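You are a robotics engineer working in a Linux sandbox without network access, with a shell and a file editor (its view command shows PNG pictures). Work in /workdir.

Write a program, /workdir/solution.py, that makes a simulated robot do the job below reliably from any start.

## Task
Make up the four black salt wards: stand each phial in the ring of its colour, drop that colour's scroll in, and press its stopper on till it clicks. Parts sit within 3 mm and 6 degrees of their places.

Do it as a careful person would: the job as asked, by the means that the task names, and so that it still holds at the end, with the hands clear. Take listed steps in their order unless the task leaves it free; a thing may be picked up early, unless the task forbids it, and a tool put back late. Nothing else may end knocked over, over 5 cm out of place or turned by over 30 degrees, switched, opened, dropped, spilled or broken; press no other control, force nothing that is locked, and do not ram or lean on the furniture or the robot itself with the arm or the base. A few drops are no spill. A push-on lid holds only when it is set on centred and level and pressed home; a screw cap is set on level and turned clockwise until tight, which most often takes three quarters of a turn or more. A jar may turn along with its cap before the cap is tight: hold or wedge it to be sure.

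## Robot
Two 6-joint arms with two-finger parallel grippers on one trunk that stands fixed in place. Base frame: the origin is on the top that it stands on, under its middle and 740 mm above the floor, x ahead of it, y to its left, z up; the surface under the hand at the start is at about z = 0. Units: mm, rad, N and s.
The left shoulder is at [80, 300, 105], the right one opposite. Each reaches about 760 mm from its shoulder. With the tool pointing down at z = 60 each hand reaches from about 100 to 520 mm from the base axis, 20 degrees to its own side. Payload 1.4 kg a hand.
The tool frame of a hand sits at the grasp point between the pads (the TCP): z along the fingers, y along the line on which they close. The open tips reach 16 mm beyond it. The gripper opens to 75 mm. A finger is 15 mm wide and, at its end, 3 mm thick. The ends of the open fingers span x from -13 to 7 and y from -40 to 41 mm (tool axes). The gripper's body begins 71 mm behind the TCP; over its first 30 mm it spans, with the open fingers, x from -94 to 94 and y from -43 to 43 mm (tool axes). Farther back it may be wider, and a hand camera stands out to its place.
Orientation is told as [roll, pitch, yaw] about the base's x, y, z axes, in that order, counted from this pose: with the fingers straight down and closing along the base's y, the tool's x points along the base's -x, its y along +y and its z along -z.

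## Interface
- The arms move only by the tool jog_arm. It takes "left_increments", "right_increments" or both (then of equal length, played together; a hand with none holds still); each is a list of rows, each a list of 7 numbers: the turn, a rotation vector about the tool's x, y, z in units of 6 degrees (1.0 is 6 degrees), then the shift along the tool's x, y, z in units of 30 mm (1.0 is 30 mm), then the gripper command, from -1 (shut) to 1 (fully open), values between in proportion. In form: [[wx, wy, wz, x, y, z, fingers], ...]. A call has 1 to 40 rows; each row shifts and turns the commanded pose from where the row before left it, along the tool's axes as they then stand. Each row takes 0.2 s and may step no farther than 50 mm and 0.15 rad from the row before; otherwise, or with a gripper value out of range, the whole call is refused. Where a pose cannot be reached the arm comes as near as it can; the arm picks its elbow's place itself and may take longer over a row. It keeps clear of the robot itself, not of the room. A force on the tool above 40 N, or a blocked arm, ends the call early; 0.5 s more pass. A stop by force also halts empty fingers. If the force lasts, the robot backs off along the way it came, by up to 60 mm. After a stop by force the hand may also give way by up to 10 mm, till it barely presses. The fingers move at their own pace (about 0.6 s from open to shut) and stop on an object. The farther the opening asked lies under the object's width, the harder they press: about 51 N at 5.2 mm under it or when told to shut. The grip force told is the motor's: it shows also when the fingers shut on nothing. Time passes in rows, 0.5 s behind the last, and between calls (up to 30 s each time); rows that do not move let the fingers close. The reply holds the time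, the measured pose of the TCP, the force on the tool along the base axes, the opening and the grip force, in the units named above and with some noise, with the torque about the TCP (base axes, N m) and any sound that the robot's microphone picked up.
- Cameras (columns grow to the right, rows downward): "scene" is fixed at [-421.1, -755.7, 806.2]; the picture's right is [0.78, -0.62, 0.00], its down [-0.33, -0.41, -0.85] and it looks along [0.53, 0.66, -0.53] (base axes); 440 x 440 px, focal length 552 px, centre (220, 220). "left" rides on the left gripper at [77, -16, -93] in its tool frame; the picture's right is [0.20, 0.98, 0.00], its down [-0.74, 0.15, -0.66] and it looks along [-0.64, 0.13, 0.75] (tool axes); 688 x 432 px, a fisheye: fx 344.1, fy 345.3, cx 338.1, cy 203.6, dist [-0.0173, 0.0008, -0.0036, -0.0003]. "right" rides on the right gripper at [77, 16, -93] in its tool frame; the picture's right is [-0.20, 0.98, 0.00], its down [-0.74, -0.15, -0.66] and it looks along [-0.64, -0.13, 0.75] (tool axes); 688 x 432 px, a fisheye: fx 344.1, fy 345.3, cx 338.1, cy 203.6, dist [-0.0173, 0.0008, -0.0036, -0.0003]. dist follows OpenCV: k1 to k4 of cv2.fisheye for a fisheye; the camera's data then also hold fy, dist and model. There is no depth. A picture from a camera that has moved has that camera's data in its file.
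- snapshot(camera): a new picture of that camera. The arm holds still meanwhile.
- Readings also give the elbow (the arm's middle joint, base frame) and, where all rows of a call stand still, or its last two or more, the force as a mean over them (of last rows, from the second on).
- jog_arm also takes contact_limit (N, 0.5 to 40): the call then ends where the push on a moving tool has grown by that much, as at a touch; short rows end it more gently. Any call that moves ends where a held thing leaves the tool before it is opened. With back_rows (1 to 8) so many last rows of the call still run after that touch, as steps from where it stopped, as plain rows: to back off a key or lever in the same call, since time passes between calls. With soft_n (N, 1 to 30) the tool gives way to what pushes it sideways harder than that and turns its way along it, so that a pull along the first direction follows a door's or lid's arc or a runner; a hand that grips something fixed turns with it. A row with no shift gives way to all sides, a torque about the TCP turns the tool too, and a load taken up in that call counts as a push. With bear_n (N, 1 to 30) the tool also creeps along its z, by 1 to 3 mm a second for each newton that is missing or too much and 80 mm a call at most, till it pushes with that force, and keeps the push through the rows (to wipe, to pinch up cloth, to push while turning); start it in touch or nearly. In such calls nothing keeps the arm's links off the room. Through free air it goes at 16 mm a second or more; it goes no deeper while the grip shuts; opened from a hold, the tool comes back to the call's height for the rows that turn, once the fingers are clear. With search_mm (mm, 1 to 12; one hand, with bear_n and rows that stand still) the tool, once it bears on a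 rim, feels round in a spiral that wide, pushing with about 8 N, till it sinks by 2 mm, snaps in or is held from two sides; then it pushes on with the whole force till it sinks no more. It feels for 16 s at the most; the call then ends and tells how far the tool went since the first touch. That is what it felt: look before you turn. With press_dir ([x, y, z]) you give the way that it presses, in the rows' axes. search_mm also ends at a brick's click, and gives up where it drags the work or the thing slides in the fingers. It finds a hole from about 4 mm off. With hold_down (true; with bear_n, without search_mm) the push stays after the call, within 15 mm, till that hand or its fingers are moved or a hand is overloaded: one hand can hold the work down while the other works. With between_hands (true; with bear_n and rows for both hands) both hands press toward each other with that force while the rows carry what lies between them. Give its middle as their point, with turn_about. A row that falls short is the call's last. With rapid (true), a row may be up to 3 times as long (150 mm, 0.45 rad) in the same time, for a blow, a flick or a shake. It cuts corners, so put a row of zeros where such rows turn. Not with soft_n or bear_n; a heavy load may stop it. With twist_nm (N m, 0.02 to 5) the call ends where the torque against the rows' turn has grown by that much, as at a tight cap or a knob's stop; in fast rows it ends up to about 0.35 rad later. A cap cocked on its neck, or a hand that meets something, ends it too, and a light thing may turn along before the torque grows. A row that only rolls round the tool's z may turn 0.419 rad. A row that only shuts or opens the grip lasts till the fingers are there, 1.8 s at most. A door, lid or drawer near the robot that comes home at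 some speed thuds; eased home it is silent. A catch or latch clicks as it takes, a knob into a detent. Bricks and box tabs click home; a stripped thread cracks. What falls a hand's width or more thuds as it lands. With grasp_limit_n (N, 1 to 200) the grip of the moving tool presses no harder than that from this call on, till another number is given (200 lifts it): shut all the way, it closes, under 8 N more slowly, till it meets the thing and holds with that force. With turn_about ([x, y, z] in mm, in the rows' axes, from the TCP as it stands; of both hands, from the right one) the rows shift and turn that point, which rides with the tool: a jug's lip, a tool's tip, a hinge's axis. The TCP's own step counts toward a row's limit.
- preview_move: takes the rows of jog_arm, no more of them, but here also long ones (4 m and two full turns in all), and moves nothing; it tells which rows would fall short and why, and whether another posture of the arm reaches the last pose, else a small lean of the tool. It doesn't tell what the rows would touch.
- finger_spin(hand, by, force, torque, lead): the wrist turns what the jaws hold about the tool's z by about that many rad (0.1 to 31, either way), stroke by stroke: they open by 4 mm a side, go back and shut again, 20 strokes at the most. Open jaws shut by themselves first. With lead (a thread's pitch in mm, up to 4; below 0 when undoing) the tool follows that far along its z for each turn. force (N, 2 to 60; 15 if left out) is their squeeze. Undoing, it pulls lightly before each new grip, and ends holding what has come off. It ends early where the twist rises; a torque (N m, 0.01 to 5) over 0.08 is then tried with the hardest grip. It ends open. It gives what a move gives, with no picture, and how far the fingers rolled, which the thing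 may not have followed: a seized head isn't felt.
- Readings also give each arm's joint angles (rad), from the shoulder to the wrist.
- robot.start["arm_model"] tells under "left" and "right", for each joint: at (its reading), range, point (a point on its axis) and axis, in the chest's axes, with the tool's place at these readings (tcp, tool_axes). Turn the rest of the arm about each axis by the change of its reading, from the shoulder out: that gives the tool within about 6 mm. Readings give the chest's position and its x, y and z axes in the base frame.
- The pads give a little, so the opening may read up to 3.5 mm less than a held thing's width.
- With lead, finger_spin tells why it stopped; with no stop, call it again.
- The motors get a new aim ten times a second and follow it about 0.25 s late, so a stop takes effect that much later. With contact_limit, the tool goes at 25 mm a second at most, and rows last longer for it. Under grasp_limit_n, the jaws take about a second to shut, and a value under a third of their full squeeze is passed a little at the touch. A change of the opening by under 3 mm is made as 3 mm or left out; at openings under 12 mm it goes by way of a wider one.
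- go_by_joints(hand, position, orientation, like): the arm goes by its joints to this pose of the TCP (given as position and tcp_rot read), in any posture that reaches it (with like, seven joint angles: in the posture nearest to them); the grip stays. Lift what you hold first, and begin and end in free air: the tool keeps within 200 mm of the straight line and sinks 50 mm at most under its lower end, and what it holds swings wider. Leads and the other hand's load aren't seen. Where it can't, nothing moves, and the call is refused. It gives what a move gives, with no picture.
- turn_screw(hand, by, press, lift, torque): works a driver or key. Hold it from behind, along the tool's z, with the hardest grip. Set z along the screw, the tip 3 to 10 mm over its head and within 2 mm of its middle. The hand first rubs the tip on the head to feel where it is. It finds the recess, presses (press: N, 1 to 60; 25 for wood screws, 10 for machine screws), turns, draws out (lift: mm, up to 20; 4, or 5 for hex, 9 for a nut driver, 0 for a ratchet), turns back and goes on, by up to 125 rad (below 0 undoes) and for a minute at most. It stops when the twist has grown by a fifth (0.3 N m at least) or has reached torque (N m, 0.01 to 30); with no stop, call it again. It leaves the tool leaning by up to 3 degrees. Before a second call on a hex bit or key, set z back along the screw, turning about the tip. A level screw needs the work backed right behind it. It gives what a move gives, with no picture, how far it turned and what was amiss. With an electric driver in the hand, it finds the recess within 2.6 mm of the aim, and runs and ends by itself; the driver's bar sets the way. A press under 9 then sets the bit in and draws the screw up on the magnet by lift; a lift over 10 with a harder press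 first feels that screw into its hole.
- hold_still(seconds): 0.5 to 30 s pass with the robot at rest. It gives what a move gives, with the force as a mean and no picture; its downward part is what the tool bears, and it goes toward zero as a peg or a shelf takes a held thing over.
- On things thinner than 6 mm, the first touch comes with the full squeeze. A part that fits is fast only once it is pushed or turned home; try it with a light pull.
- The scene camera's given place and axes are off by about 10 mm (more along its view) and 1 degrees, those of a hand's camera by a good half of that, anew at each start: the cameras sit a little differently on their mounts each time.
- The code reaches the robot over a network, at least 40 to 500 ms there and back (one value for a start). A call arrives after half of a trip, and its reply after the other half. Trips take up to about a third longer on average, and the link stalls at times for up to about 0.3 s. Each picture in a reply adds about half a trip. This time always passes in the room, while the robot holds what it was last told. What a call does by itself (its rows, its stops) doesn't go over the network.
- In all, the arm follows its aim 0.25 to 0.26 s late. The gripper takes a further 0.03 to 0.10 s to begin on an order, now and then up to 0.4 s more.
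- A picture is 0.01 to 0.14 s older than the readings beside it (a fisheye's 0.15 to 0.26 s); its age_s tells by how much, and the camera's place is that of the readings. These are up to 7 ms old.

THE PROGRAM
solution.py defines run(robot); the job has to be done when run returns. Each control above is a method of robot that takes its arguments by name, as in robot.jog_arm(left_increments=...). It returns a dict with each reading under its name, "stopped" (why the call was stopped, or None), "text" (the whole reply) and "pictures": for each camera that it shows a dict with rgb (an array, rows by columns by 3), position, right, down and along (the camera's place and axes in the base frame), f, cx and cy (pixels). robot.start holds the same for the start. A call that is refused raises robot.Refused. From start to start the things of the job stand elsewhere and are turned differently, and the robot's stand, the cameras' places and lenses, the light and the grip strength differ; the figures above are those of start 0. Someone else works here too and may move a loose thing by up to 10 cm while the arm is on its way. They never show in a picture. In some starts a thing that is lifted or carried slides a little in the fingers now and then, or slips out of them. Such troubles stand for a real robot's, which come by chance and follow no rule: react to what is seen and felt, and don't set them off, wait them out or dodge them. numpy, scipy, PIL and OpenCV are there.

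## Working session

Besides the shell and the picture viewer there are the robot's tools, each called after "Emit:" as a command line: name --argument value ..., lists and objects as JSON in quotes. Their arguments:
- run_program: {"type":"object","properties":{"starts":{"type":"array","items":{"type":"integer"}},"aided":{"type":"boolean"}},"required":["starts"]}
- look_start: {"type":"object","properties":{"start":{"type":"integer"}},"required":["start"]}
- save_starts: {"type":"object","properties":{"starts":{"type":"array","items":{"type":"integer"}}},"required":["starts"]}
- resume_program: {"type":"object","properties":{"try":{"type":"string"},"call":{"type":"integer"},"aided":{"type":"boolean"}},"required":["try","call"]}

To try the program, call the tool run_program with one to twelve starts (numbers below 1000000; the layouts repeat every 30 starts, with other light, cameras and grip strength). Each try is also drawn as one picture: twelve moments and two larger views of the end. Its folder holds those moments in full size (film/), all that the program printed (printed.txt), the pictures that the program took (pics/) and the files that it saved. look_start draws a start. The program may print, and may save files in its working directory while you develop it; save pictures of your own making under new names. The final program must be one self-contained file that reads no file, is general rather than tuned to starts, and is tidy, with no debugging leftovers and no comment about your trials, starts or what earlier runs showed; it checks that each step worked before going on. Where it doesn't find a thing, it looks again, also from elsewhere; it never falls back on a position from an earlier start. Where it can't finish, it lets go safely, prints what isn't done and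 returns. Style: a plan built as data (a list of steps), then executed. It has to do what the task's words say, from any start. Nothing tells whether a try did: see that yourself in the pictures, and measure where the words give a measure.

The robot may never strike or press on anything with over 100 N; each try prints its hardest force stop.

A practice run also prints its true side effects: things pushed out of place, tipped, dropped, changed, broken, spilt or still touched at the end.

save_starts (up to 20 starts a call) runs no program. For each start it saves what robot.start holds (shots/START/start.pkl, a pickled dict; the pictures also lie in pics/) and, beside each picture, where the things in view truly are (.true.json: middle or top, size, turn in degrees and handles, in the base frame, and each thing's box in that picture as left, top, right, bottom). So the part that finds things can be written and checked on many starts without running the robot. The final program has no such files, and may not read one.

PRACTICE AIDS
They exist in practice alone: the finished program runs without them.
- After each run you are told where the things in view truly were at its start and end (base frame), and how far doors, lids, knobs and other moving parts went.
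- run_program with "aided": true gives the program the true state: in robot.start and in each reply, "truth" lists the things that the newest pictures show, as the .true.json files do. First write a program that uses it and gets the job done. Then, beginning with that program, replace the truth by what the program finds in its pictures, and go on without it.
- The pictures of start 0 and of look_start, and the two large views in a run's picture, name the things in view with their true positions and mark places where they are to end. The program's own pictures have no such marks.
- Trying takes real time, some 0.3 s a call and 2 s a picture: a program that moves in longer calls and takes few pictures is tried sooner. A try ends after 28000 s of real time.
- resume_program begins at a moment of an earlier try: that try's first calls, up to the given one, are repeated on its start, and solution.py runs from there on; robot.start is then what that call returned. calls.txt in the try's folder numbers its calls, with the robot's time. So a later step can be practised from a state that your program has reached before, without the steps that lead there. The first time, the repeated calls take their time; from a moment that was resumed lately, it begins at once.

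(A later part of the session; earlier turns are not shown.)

View /workdir/v/a.png

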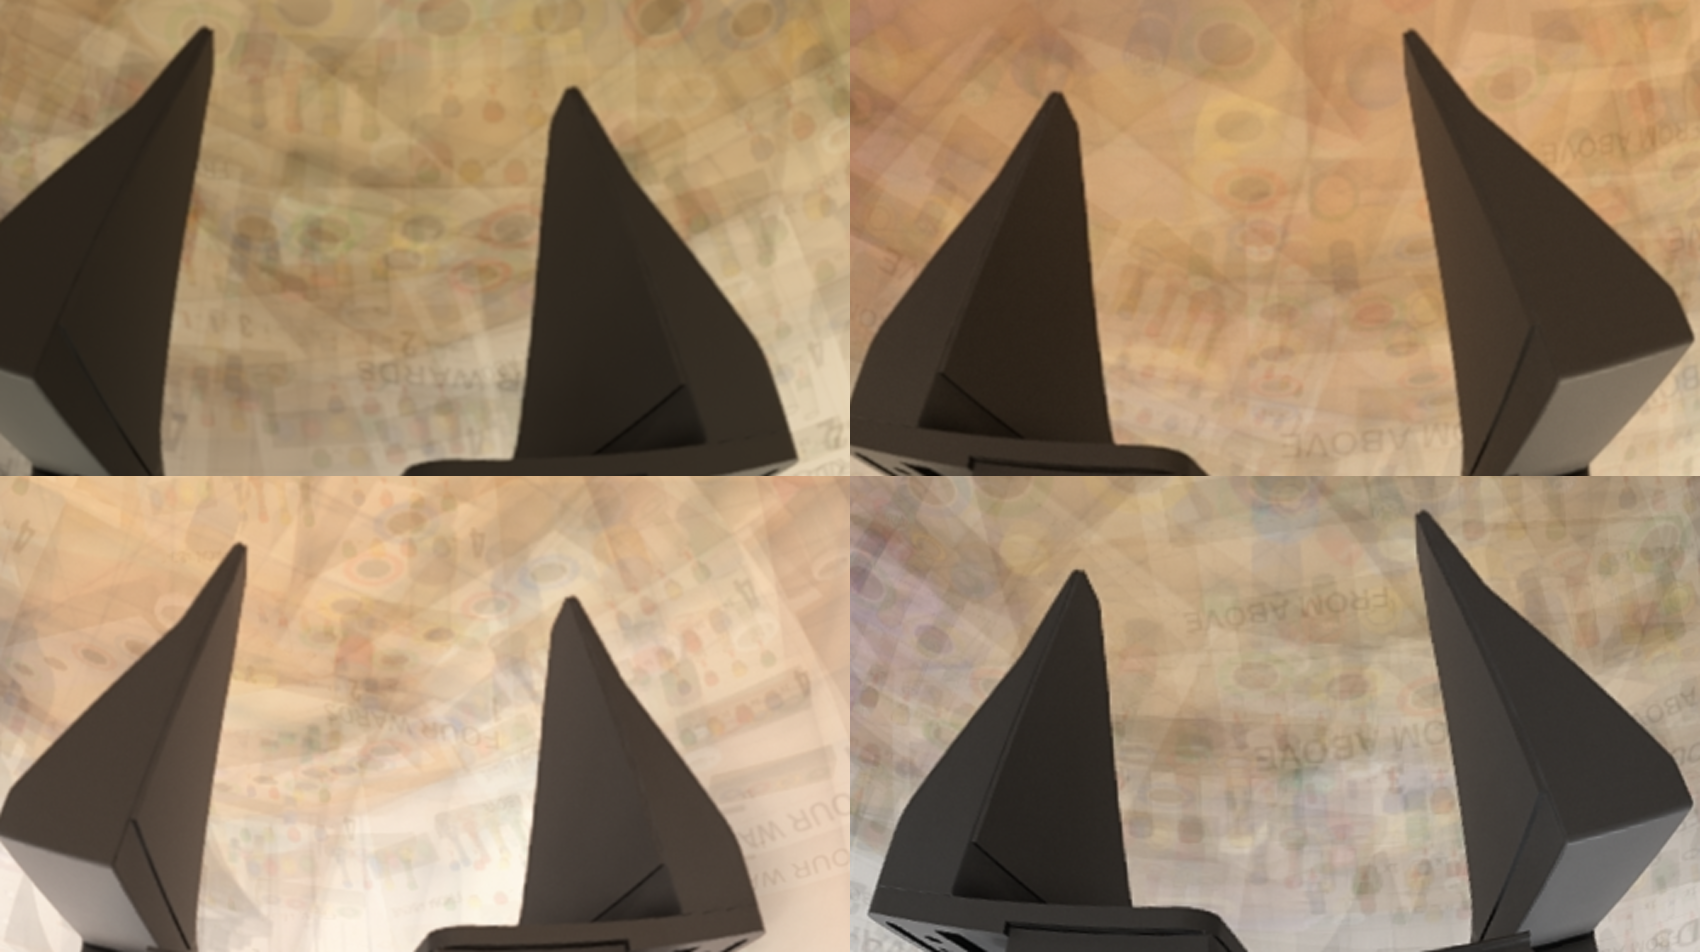

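```bash
cd /workdir && ls -la . src tools runs && cat src/a_head.py src/b_geom.py
```

```text
.:
total 52
drwxr-xr-x  9 agent agent 4096 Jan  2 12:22 .
drwxr-xr-x 22 root  root  4096 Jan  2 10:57 ..
drwxr-xr-x  2 agent agent 4096 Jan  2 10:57 pics
drwxr-xr-x 14 agent agent 4096 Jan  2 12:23 runs
drwxr-xr-x 42 agent agent 4096 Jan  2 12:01 shots
-rw-r--r--  1 agent agent 9306 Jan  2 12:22 solution.py
drwxr-xr-x  2 agent agent 4096 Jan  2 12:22 src
drwxr-xr-x  3 agent agent 4096 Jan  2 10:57 start0
drwxr-xr-x  2 agent agent 4096 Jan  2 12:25 tools
drwxr-xr-x  2 agent agent 4096 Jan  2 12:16 v

runs:
total 56
drwxr-xr-x 14 agent agent 4096 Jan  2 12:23 .
drwxr-xr-x  9 agent agent 4096 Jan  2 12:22 ..
drwxr-xr-x  3 agent agent 4096 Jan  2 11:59 002_start1
drwxr-xr-x  4 agent agent 4096 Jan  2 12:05 004_start0
drwxr-xr-x  4 agent agent 4096 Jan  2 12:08 005_start0
drwxr-xr-x  4 agent agent 4096 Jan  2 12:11 006_start0
drwxr-xr-x  4 agent agent 4096 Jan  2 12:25 007_start101
drwxr-xr-x  4 agent agent 4096 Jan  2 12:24 007_start102
drwxr-xr-x  4 agent agent 4096 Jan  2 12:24 007_start103
drwxr-xr-x  4 agent agent 4096 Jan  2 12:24 007_start107
drwxr-xr-x  4 agent agent 4096 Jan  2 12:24 007_start108
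drwxr-xr-x  4 agent agent 4096 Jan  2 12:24 007_start116
drwxr-xr-x  4 agent agent 4096 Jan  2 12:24 007_start94
drwxr-xr-x  4 agent agent 4096 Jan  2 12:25 007_start95

src:
total 20
drwxr-xr-x 2 agent agent 4096 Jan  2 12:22 .
drwxr-xr-x 9 agent agent 4096 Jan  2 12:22 ..
-rw-r--r-- 1 agent agent  543 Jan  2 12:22 a_head.py
-rw-r--r-- 1 agent agent 5868 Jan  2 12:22 b_geom.py

tools:
total 80
drwxr-xr-x 2 agent agent 4096 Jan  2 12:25 .
drwxr-xr-x 9 agent agent 4096 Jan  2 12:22 ..
-rw-r--r-- 1 agent agent 1945 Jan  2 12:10 base.py
-rw-r--r-- 1 agent agent  676 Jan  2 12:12 cam.py
-rw-r--r-- 1 agent agent  919 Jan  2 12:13 kin.py
-rw-r--r-- 1 agent agent  289 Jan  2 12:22 load.py
-rw-r--r-- 1 agent agent 1350 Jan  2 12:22 mini.py
-rw-r--r-- 1 agent agent  731 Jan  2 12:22 rec.py
-rw-r--r-- 1 agent agent  938 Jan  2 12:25 sheet.py
-rw-r--r-- 1 agent agent  758 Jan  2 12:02 sum.py
-rw-r--r-- 1 agent agent 1627 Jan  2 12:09 t1.py
-rw-r--r-- 1 agent agent  979 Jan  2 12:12 t2.py
-rw-r--r-- 1 agent agent 1222 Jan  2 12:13 t3.py
-rw-r--r-- 1 agent agent 1397 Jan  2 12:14 t4.py
-rw-r--r-- 1 agent agent 7673 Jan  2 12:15 t5.py
-rw-r--r-- 1 agent agent 1872 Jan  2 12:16 t6.py
-rw-r--r-- 1 agent agent 1643 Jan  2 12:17 t7.py
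-rw-r--r-- 1 agent agent  589 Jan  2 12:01 truth.py
-rw-r--r-- 1 agent agent 1698 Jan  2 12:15 vis.py
"""Make up the four black salt wards.

The hand cameras survey the table, and the same pictures calibrate the arms. Each step of the plan then
looks for its part, picks it, sets it in its place and checks the outcome.
"""
import itertools
from dataclasses import dataclass, field

import cv2
import numpy as np
from scipy import sparse
from scipy.optimize import least_squares
from scipy.spatial.transform import Rotation

HANDS = ("left", "right")
COLOURS = ("red", "green", "blue", "yellow")
UP = np.array([0.0, 0.0, 1.0])
DEG = np.pi / 180
# ---------------------------------------------------------------- geometry

def unit(v):
    return v / np.linalg.norm(v, axis=-1, keepdims=True)


def wrap(angle):
    return (angle + np.pi) % (2 * np.pi) - np.pi


def skew(v):
    return np.cross(np.eye(3), np.asarray(v, float)[..., None, :])


def turn(vector):
    """Rotation matrices of rotation vectors."""
    k = skew(vector)
    angle = np.linalg.norm(vector, axis=-1)[..., None, None] + 1e-12
    return np.eye(3) + np.sin(angle) / angle * k + (1 - np.cos(angle)) / angle ** 2 * (k @ k)


def rotvec(matrix):
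    return Rotation.from_matrix(matrix).as_rotvec()


def frame(rotation=np.eye(3), position=np.zeros(3)):
    """Homogeneous poses of rotations and positions."""
    rotation, position = np.asarray(rotation), np.asarray(position)
    pose = np.zeros(np.broadcast_shapes(rotation.shape[:-2], position.shape[:-1]) + (4, 4))
    pose[..., :3, :3], pose[..., :3, 3], pose[..., 3, 3] = rotation, position, 1
    return pose


def apply(pose, points):
    return points @ np.swapaxes(pose[..., :3, :3], -1, -2) + (pose[..., None, :3, 3] if pose.ndim > 2 else pose[:3, 3])


def shifted(pose, by):
    return frame(position=by) @ pose


def across(axis):
    """Two unit vectors at right angles to each other and to the axis."""
    first = unit(np.cross([0, 1.0, 0] if abs(axis[1]) < 0.9 else [1.0, 0, 0], axis))
    return first, np.cross(axis, first)


def angle_about(axis, start, end):
    sine = (np.cross(start, end) * axis).sum(-1)
    return np.arctan2(sine, (start * end).sum(-1) - (start * axis).sum(-1) * (end * axis).sum(-1))


def attitude(heading, lean, axis=UP):
    """Tool axes for fingers that point down the axis, face the heading about it and lean forward."""
    heading, lean = np.asarray(heading, float)[..., None], np.asarray(lean, float)[..., None]
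    about = np.column_stack([*across(axis), axis])
    return about @ turn(heading * UP) @ turn(lean * [0, -1, 0]) @ np.diag([-1.0, 1, -1])


class Chain:
    """An arm's nominal kinematics: a waist, three parallel pitch joints and a two-joint wrist."""

    MASSES = np.array([0.0, 1.4, 1.0, 0.45, 0.4, 0.7])

    def __init__(self, model, chest):
        self.used = [i for i, axis in enumerate(model["axis"]) if any(axis)]
        self.home = np.array(model["at"])[self.used]
        self.limits = np.array(model["range"])[self.used]
        self.points = np.array(model["point"])[self.used] + chest
        self.axes = unit(np.array(model["axis"])[self.used])
        self.tcp = frame(turn(rotvec(np.transpose(model["tool_axes"]))), np.add(model["tcp"], chest))
        self.wrist = self.points[4] + self.axes[4] * (self.axes[4] @ (self.points[5] - self.points[4]))
        self.base = self.points[0] * [1, 1, 0]

    def forward(self, q):
        """Tool poses, joint points and joint axes at these joint angles."""
        turns = turn((q - self.home)[..., None] * self.axes)
        steps = frame(turns, self.points - np.einsum("...ij,...j->...i", turns, self.points))
        links = np.stack(list(itertools.accumulate(np.moveaxis(steps, -3, 0), np.matmul)), -3)
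        points = np.einsum("...ij,...j->...i", links[..., :3, :3], self.points) + links[..., :3, 3]
        return links[..., 5, :, :] @ self.tcp, points, np.einsum("...ij,...j->...i", links[..., :3, :3], self.axes)

    def inverse(self, poses):
        """Joint angles (elbow up) for an array of tool poses; NaN beyond the reach."""
        motion = poses @ np.linalg.inv(self.tcp)
        normal = self.axes[1]
        outward = np.cross(normal, UP)
        wrist = motion[:, :3, :3] @ self.wrist + motion[:, :3, 3] - self.base
        waist = angle_about(self.axes[0], outward, wrist)
        rest = turn(-waist[:, None] * self.axes[0]) @ motion[:, :3, :3]
        cross_axis = np.cross(normal, rest @ self.axes[5]) * np.sign(np.cross(normal, self.axes[5]) @ self.axes[4])
        pitch = angle_about(normal, self.axes[4], cross_axis)
        rest = turn(-pitch[:, None] * normal) @ rest
        side = angle_about(self.axes[4], self.axes[5], rest @ self.axes[5])
        rest = turn(-side[:, None] * self.axes[4]) @ rest
        roll = angle_about(self.axes[5], self.axes[4], rest @ self.axes[4])
        shoulder, elbow, tip, hub = (np.vstack([self.points[1:4], self.wrist]) - self.base) @ (outward + 1j * UP)
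        upper, fore = elbow - shoulder, tip - elbow
        span = np.hypot(wrist[:, 0], wrist[:, 1]) + 1j * wrist[:, 2] + (tip - hub) * np.exp(-1j * pitch) - shoulder
        cosine = (abs(upper) ** 2 + abs(span) ** 2 - abs(fore) ** 2) / (2 * abs(upper) * abs(span))
        with np.errstate(invalid="ignore"):
            raised = abs(upper) * unit(span[:, None])[:, 0] * np.exp(1j * np.arccos(cosine))
            first, second = np.angle(upper / raised), np.angle(fore / (span - raised))
        return wrap(self.home + np.column_stack([waist, first, second - first, pitch - second, side, roll]))

    def slack(self, q):
        """How far the joints are from their nearest stop (rad); below zero where there is no solution."""
        return np.nan_to_num(np.minimum(q - self.limits[:, 0], self.limits[:, 1] - q).min(-1), nan=-1)

    def gravity(self, q):
        """Rough torques (N m) that the arm's own weight puts on its joints."""
        tool, points, axes = self.forward(q)
        ends = np.concatenate([points[..., 1:, :], tool[..., None, :3, 3]], -2)
        centres = (points + ends) / 2
        centres[..., 5, :] = tool[..., :3, :3] @ [-40, 0, -90] + tool[..., :3, 3]
        moments = np.cumsum((self.MASSES[:, None] * centres)[..., ::-1, :], -2)[..., ::-1, :]
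        levers = moments - np.cumsum(self.MASSES[::-1])[::-1, None] * points
        return (np.cross(levers, -9.81e-3 * UP) * axes).sum(-1)

    def azimuth(self, point):
        return np.arctan2(point[..., 1] - self.base[1], point[..., 0] - self.base[0])
```

```bash
cd /workdir && for f in truth.py rec.py load.py mini.py sheet.py cam.py vis.py; do echo "#### $f"; cat tools/$f; done; cat solution.py
```

```text
#### truth.py
import json,glob
def truth(s):
    d={}
    for c in ('scene','left','right'):
        for t in json.load(open(f'/workdir/shots/{s}/pics/000_{c}.true.json'))['things']:
            d.setdefault(t['name'],t)
    return d
if __name__=='__main__':
  for s in range(32):
    d=truth(s)
    print('---',s)
    for n in sorted(d,key=lambda n:n.split()[::-1]):
        t=d[n]
        print('  ',n,t['centre'],t.get('size'),t.get('yaw'),t.get('tilt'), {k:v for k,v in t.items() if k not in('name','centre','size','yaw','tilt','box','foot_top_z','corners','own_corners','neck','lies_open')} or '')
#### rec.py
import pickle as _pickle
class Recorder:
    def __init__(self, robot):
        self._r = robot; self.start = robot.start; self.Refused = robot.Refused
        self.calls = [('start', {}, self._slim(robot.start))]
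    def _slim(self, r):
        r = dict(r)
        r['pictures'] = {c: {**p, 'rgb': cv2.imencode('.png', p['rgb'])[1]} for c, p in r.get('pictures', {}).items()}
        return r
    def __getattr__(self, name):
        f = getattr(self._r, name)
        def call(**kw):
            r = f(**kw); self.calls.append((name, kw, self._slim(r))); return r
        return call
    def save(self):
        _pickle.dump(self.calls, open('calls.pkl', 'wb'))
def log(*a):
    with open('log.txt', 'a') as f: print(*a, file=f)
#### load.py
import pickle,cv2,glob
def load(run):
    run=glob.glob(f'/workdir/runs/{run}*')[0] if '/' not in run else run
    C=pickle.load(open(run+'/calls.pkl','rb'))
    for n,kw,r in C:
        for p in r.get('pictures',{}).values(): p['rgb']=cv2.imdecode(p['rgb'],cv2.IMREAD_COLOR)
    return C
#### mini.py
class Mini:
    def __init__(s, robot, hand):
        s.robot, s.hand = robot, hand
        s.chain = Chain(robot.start['arm_model'][hand], np.array(robot.start['chest position'])); s.take(robot.start); s.cmd = s.read.copy(); s.g = 1.0
    def take(s, r):
        s.r = r; s.read = frame(Rotation.from_euler('xyz', r[s.hand+'_tcp_rot']).as_matrix() @ np.diag([-1., 1, -1]), r[s.hand+'_position']); s.q = np.array(r[s.hand+'_joint angles'])[s.chain.used]
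    def follow(s, poses, **kw):
        rows = []
        for T in poses:
            d = np.linalg.inv(s.cmd) @ T; rows.append([*map(float, rotvec(d[:3, :3]) / (6*DEG)), *map(float, d[:3, 3] / 30), s.g]); s.cmd = T
        for k in range(0, len(rows), 40): s.take(s.robot.jog_arm(**{s.hand+'_increments': rows[k:k+40]}, **kw))
        return s.r
    def go(s, T, pad=1):
        q0, q1 = s.chain.inverse(np.array([s.cmd, T])); assert s.chain.slack(q1) > 0, q1
        n = int(max(np.abs(q1-q0).max()/0.09, np.linalg.norm(T[:3,3]-s.cmd[:3,3])/35, np.linalg.norm(rotvec(T[:3,:3].T@s.cmd[:3,:3]))/0.1))+2
        P = s.chain.forward(q0+np.linspace(0,1,n+1)[1:,None]*(q1-q0))[0]; P[-1] = T
        return s.follow(list(P)+[T]*pad)
    def polar(s, az, r, z, lean=0, spin=0):
        p = s.chain.base+[r*np.cos(az*DEG), r*np.sin(az*DEG), z]
        return frame(attitude((az+spin)*DEG, lean*DEG), p)
#### sheet.py
import sys; sys.path.insert(0,'/workdir/tools')
from load import load
import numpy as np, cv2
def sheet(ims,cols,scale=1,out='/workdir/v/a.png'):
    ims=[cv2.resize(i,None,fx=scale,fy=scale,interpolation=cv2.INTER_AREA if scale<1 else cv2.INTER_CUBIC) for i in ims]
    h=max(i.shape[0] for i in ims); w=max(i.shape[1] for i in ims); rows=-(-len(ims)//cols)
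    S=np.zeros((rows*h,cols*w,3),np.uint8)
    for k,i in enumerate(ims): S[k//cols*h:k//cols*h+i.shape[0],k%cols*w:k%cols*w+i.shape[1]]=i
    cv2.imwrite(out,S[...,::-1])
if __name__=='__main__':
    C=load(sys.argv[1]); P=[(i,p['rgb']) for i,(n,kw,r) in enumerate(C) if n=='snapshot' for p in r['pictures'].values()]
    a,b=int(sys.argv[2]),int(sys.argv[3]); ims=[]
    for i,im in P:
        if a<=i<=b:
            im=np.ascontiguousarray(im[::-1,::-1]); cv2.putText(im,str(i),(300,40),0,1.2,(0,255,255),3); ims.append(im)
    sheet(ims,int(sys.argv[4]),float(sys.argv[5]))
#### cam.py
import numpy as np
def cam_pose(c): return np.array(c['position']),np.stack([c['right'],c['down'],c['along']],1)
def proj(c,X):
    X=np.asarray(X,float); r=np.hypot(X[...,0],X[...,1])+1e-12; th=np.arctan2(r,X[...,2]); k=c['dist']; t2=th*th
    s=th*(1+t2*(k[0]+t2*(k[1]+t2*(k[2]+t2*k[3]))))/r
    return np.stack([c['f']*s*X[...,0]+c['cx'],c['fy']*s*X[...,1]+c['cy']],-1)
def ray(c,u):
    u=np.asarray(u,float); x=(u[...,0]-c['cx'])/c['f']; y=(u[...,1]-c['cy'])/c['fy']; d=np.hypot(x,y)+1e-12; th=d.copy(); k=c['dist']
    for _ in range(8):
        t2=th*th; th=d/(1+t2*(k[0]+t2*(k[1]+t2*(k[2]+t2*k[3]))))
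    return np.stack([np.sin(th)*x/d,np.sin(th)*y/d,np.cos(th)],-1)
#### vis.py
import numpy as np, cv2
from cam import proj, ray
from kin import rotm
COLOURS=('red','green','blue','yellow')
def paint(rgb,c):
    v=np.log(np.maximum(rgb,0)+6); a=v[...,0]-v[...,1]; b=v[...,1]-v[...,2]
    if c=='red': return np.minimum(a-0.7*b-0.3,3*(b+0.12))
    if c=='green': return np.minimum(-a-0.15,b+0.0)
    if c=='blue': return np.minimum(-b-0.8*a-0.2,2*(-b-0.05))
    if c=='yellow': return np.minimum(b-0.5*a-0.52,3*(0.65-a),).clip(None,None)-3*np.maximum(-a-0.05,0)
    if c=='white': return v[...,2]-4.8
    if c=='dark': return 4.3-v.max(-1)
def basis(a):
    e=np.cross(a,[1,0,0] if abs(a[0])<.8 else [0,1,0]); e/=np.linalg.norm(e); return e,np.cross(a,e)
def circle(p,a,r,h,n=48):
    e,f=basis(a); ph=np.linspace(0,2*np.pi,n,endpoint=False); out=np.cos(ph)[:,None]*e+np.sin(ph)[:,None]*f
    return p+h*a+r*out,out
def measure(img,u,n,c,span):
    s=np.arange(-span-3,span+3.01,0.5); P=(u[:,None]+s[None,:,None]*n[:,None]).astype(np.float32)
    prof=cv2.remap(img,P[...,0],P[...,1],cv2.INTER_LINEAR)
    ok=(P[...,0].min(1)>1)&(P[...,0].max(1)<img.shape[1]-2)&(P[...,1].min(1)>1)&(P[...,1].max(1)<img.shape[0]-2)
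    w=paint(prof,c); ins=(w[:,2:-10]+w[:,4:-8])/2; out=(w[:,8:-4]+w[:,10:-2])/2
    sc=np.clip(ins,-.5,.35)-np.clip(out,-.15,.8)+0.2*(ins-out)
    sc=sc*np.exp(-0.3*(s[6:-6]/span)**2)
    k=sc.argmax(1); i=np.arange(len(u)); good=ok&(sc[i,k]>0.15)&(ins[i,k]>-0.1)
    idx=k[:,None]+np.arange(13); seg=prof[i[:,None],idx]
    ci=seg[:,1:3].mean(1); co=seg[:,10:12].mean(1); d=ci-co
    m=np.clip(((seg-co[:,None])*d[:,None]).sum(2)/((d*d).sum(1)+1e-6)[:,None],0,1)
    off=s[k+6]+(m[:,2:11].sum(1)-4.5)*0.5
    good&=(co.max(1)>75)|(c=='dark')
    return off,good
"""Make up the four black salt wards.

The hand cameras survey the table, and the same pictures calibrate the arms. Each step of the plan then
looks for its part, picks it, sets it in its place and checks the outcome.
"""
import itertools
from dataclasses import dataclass, field

import cv2
import numpy as np
from scipy import sparse
from scipy.optimize import least_squares
from scipy.spatial.transform import Rotation

HANDS = ("left", "right")
COLOURS = ("red", "green", "blue", "yellow")
UP = np.array([0.0, 0.0, 1.0])
DEG = np.pi / 180
# ---------------------------------------------------------------- geometry

def unit(v):
    return v / np.linalg.norm(v, axis=-1, keepdims=True)


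def wrap(angle):
    return (angle + np.pi) % (2 * np.pi) - np.pi


def skew(v):
    return np.cross(np.eye(3), np.asarray(v, float)[..., None, :])


def turn(vector):
    """Rotation matrices of rotation vectors."""
    k = skew(vector)
    angle = np.linalg.norm(vector, axis=-1)[..., None, None] + 1e-12
    return np.eye(3) + np.sin(angle) / angle * k + (1 - np.cos(angle)) / angle ** 2 * (k @ k)


def rotvec(matrix):
    return Rotation.from_matrix(matrix).as_rotvec()


def frame(rotation=np.eye(3), position=np.zeros(3)):
    """Homogeneous poses of rotations and positions."""
    rotation, position = np.asarray(rotation), np.asarray(position)
    pose = np.zeros(np.broadcast_shapes(rotation.shape[:-2], position.shape[:-1]) + (4, 4))
    pose[..., :3, :3], pose[..., :3, 3], pose[..., 3, 3] = rotation, position, 1
    return pose


def apply(pose, points):
    return points @ np.swapaxes(pose[..., :3, :3], -1, -2) + (pose[..., None, :3, 3] if pose.ndim > 2 else pose[:3, 3])


def shifted(pose, by):
    return frame(position=by) @ pose


def across(axis):
    """Two unit vectors at right angles to each other and to the axis."""
    first = unit(np.cross([0, 1.0, 0] if abs(axis[1]) < 0.9 else [1.0, 0, 0], axis))
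    return first, np.cross(axis, first)


def angle_about(axis, start, end):
    sine = (np.cross(start, end) * axis).sum(-1)
    return np.arctan2(sine, (start * end).sum(-1) - (start * axis).sum(-1) * (end * axis).sum(-1))


def attitude(heading, lean, axis=UP):
    """Tool axes for fingers that point down the axis, face the heading about it and lean forward."""
    heading, lean = np.asarray(heading, float)[..., None], np.asarray(lean, float)[..., None]
    about = np.column_stack([*across(axis), axis])
    return about @ turn(heading * UP) @ turn(lean * [0, -1, 0]) @ np.diag([-1.0, 1, -1])


class Chain:
    """An arm's nominal kinematics: a waist, three parallel pitch joints and a two-joint wrist."""

    MASSES = np.array([0.0, 1.4, 1.0, 0.45, 0.4, 0.7])

    def __init__(self, model, chest):
        self.used = [i for i, axis in enumerate(model["axis"]) if any(axis)]
        self.home = np.array(model["at"])[self.used]
        self.limits = np.array(model["range"])[self.used]
        self.points = np.array(model["point"])[self.used] + chest
        self.axes = unit(np.array(model["axis"])[self.used])
        self.tcp = frame(turn(rotvec(np.transpose(model["tool_axes"]))), np.add(model["tcp"], chest))
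        self.wrist = self.points[4] + self.axes[4] * (self.axes[4] @ (self.points[5] - self.points[4]))
        self.base = self.points[0] * [1, 1, 0]

    def forward(self, q):
        """Tool poses, joint points and joint axes at these joint angles."""
        turns = turn((q - self.home)[..., None] * self.axes)
        steps = frame(turns, self.points - np.einsum("...ij,...j->...i", turns, self.points))
        links = np.stack(list(itertools.accumulate(np.moveaxis(steps, -3, 0), np.matmul)), -3)
        points = np.einsum("...ij,...j->...i", links[..., :3, :3], self.points) + links[..., :3, 3]
        return links[..., 5, :, :] @ self.tcp, points, np.einsum("...ij,...j->...i", links[..., :3, :3], self.axes)

    def inverse(self, poses):
        """Joint angles (elbow up) for an array of tool poses; NaN beyond the reach."""
        motion = poses @ np.linalg.inv(self.tcp)
        normal = self.axes[1]
        outward = np.cross(normal, UP)
        wrist = motion[:, :3, :3] @ self.wrist + motion[:, :3, 3] - self.base
        waist = angle_about(self.axes[0], outward, wrist)
        rest = turn(-waist[:, None] * self.axes[0]) @ motion[:, :3, :3]
        cross_axis = np.cross(normal, rest @ self.axes[5]) * np.sign(np.cross(normal, self.axes[5]) @ self.axes[4])
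        pitch = angle_about(normal, self.axes[4], cross_axis)
        rest = turn(-pitch[:, None] * normal) @ rest
        side = angle_about(self.axes[4], self.axes[5], rest @ self.axes[5])
        rest = turn(-side[:, None] * self.axes[4]) @ rest
        roll = angle_about(self.axes[5], self.axes[4], rest @ self.axes[4])
        shoulder, elbow, tip, hub = (np.vstack([self.points[1:4], self.wrist]) - self.base) @ (outward + 1j * UP)
        upper, fore = elbow - shoulder, tip - elbow
        span = np.hypot(wrist[:, 0], wrist[:, 1]) + 1j * wrist[:, 2] + (tip - hub) * np.exp(-1j * pitch) - shoulder
        cosine = (abs(upper) ** 2 + abs(span) ** 2 - abs(fore) ** 2) / (2 * abs(upper) * abs(span))
        with np.errstate(invalid="ignore"):
            raised = abs(upper) * unit(span[:, None])[:, 0] * np.exp(1j * np.arccos(cosine))
            first, second = np.angle(upper / raised), np.angle(fore / (span - raised))
        return wrap(self.home + np.column_stack([waist, first, second - first, pitch - second, side, roll]))

    def slack(self, q):
        """How far the joints are from their nearest stop (rad); below zero where there is no solution."""
        return np.nan_to_num(np.minimum(q - self.limits[:, 0], self.limits[:, 1] - q).min(-1), nan=-1)

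    def gravity(self, q):
        """Rough torques (N m) that the arm's own weight puts on its joints."""
        tool, points, axes = self.forward(q)
        ends = np.concatenate([points[..., 1:, :], tool[..., None, :3, 3]], -2)
        centres = (points + ends) / 2
        centres[..., 5, :] = tool[..., :3, :3] @ [-40, 0, -90] + tool[..., :3, 3]
        moments = np.cumsum((self.MASSES[:, None] * centres)[..., ::-1, :], -2)[..., ::-1, :]
        levers = moments - np.cumsum(self.MASSES[::-1])[::-1, None] * points
        return (np.cross(levers, -9.81e-3 * UP) * axes).sum(-1)

    def azimuth(self, point):
        return np.arctan2(point[..., 1] - self.base[1], point[..., 0] - self.base[0])
import pickle as _pickle
class Recorder:
    def __init__(self, robot):
        self._r = robot; self.start = robot.start; self.Refused = robot.Refused
        self.calls = [('start', {}, self._slim(robot.start))]
    def _slim(self, r):
        r = dict(r)
        r['pictures'] = {c: {**p, 'rgb': cv2.imencode('.png', p['rgb'])[1]} for c, p in r.get('pictures', {}).items()}
        return r
    def __getattr__(self, name):
        f = getattr(self._r, name)
        def call(**kw):
            r = f(**kw); self.calls.append((name, kw, self._slim(r))); return r
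        return call
    def save(self):
        _pickle.dump(self.calls, open('calls.pkl', 'wb'))
def log(*a):
    with open('log.txt', 'a') as f: print(*a, file=f)
class Mini:
    def __init__(s, robot, hand):
        s.robot, s.hand = robot, hand
        s.chain = Chain(robot.start['arm_model'][hand], np.array(robot.start['chest position'])); s.take(robot.start); s.cmd = s.read.copy(); s.g = 1.0
    def take(s, r):
        s.r = r; s.read = frame(Rotation.from_euler('xyz', r[s.hand+'_tcp_rot']).as_matrix() @ np.diag([-1., 1, -1]), r[s.hand+'_position']); s.q = np.array(r[s.hand+'_joint angles'])[s.chain.used]
    def follow(s, poses, **kw):
        rows = []
        for T in poses:
            d = np.linalg.inv(s.cmd) @ T; rows.append([*map(float, rotvec(d[:3, :3]) / (6*DEG)), *map(float, d[:3, 3] / 30), s.g]); s.cmd = T
        for k in range(0, len(rows), 40): s.take(s.robot.jog_arm(**{s.hand+'_increments': rows[k:k+40]}, **kw))
        return s.r
    def go(s, T, pad=1):
        q0, q1 = s.chain.inverse(np.array([s.cmd, T])); assert s.chain.slack(q1) > 0, q1
        n = int(max(np.abs(q1-q0).max()/0.09, np.linalg.norm(T[:3,3]-s.cmd[:3,3])/35, np.linalg.norm(rotvec(T[:3,:3].T@s.cmd[:3,:3]))/0.1))+2
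        P = s.chain.forward(q0+np.linspace(0,1,n+1)[1:,None]*(q1-q0))[0]; P[-1] = T
        return s.follow(list(P)+[T]*pad)
    def polar(s, az, r, z, lean=0, spin=0):
        p = s.chain.base+[r*np.cos(az*DEG), r*np.sin(az*DEG), z]
        return frame(attitude((az+spin)*DEG, lean*DEG), p)
def run(robot):
    robot=Recorder(robot)
    try:
        L,R=Mini(robot,'left'),Mini(robot,'right')
        L.go(shifted(L.cmd,[-10,0,15])); L.go(L.polar(0,330,165,12))
        R.go(R.polar(0,320,160,10))
        for v in [(-35,320,160,10,0),(-65,170,150,0,-10),(-25,150,150,0,0),(15,150,150,0,0),(50,150,150,0,10),(75,170,150,0,-45),(55,320,160,10,0),(25,330,160,10,40),(25,340,130,0,-20),(-5,340,160,10,0),(0,300,170,30,0),(-30,220,170,10,0)]:
            R.go(R.polar(*v)); robot.snapshot(camera='right')
        for v in [(10,300,170,10,0),(25,190,160,0,0),(-15,190,160,0,-10),(-50,190,160,0,0),(-70,190,160,0,40),(-55,300,170,10,0),(-30,320,170,10,-40),(-25,300,180,30,0),(-10,260,170,10,40),(30,220,170,10,0)]:
            L.go(L.polar(*v)); robot.snapshot(camera='left')
    finally:
        robot.save()
```

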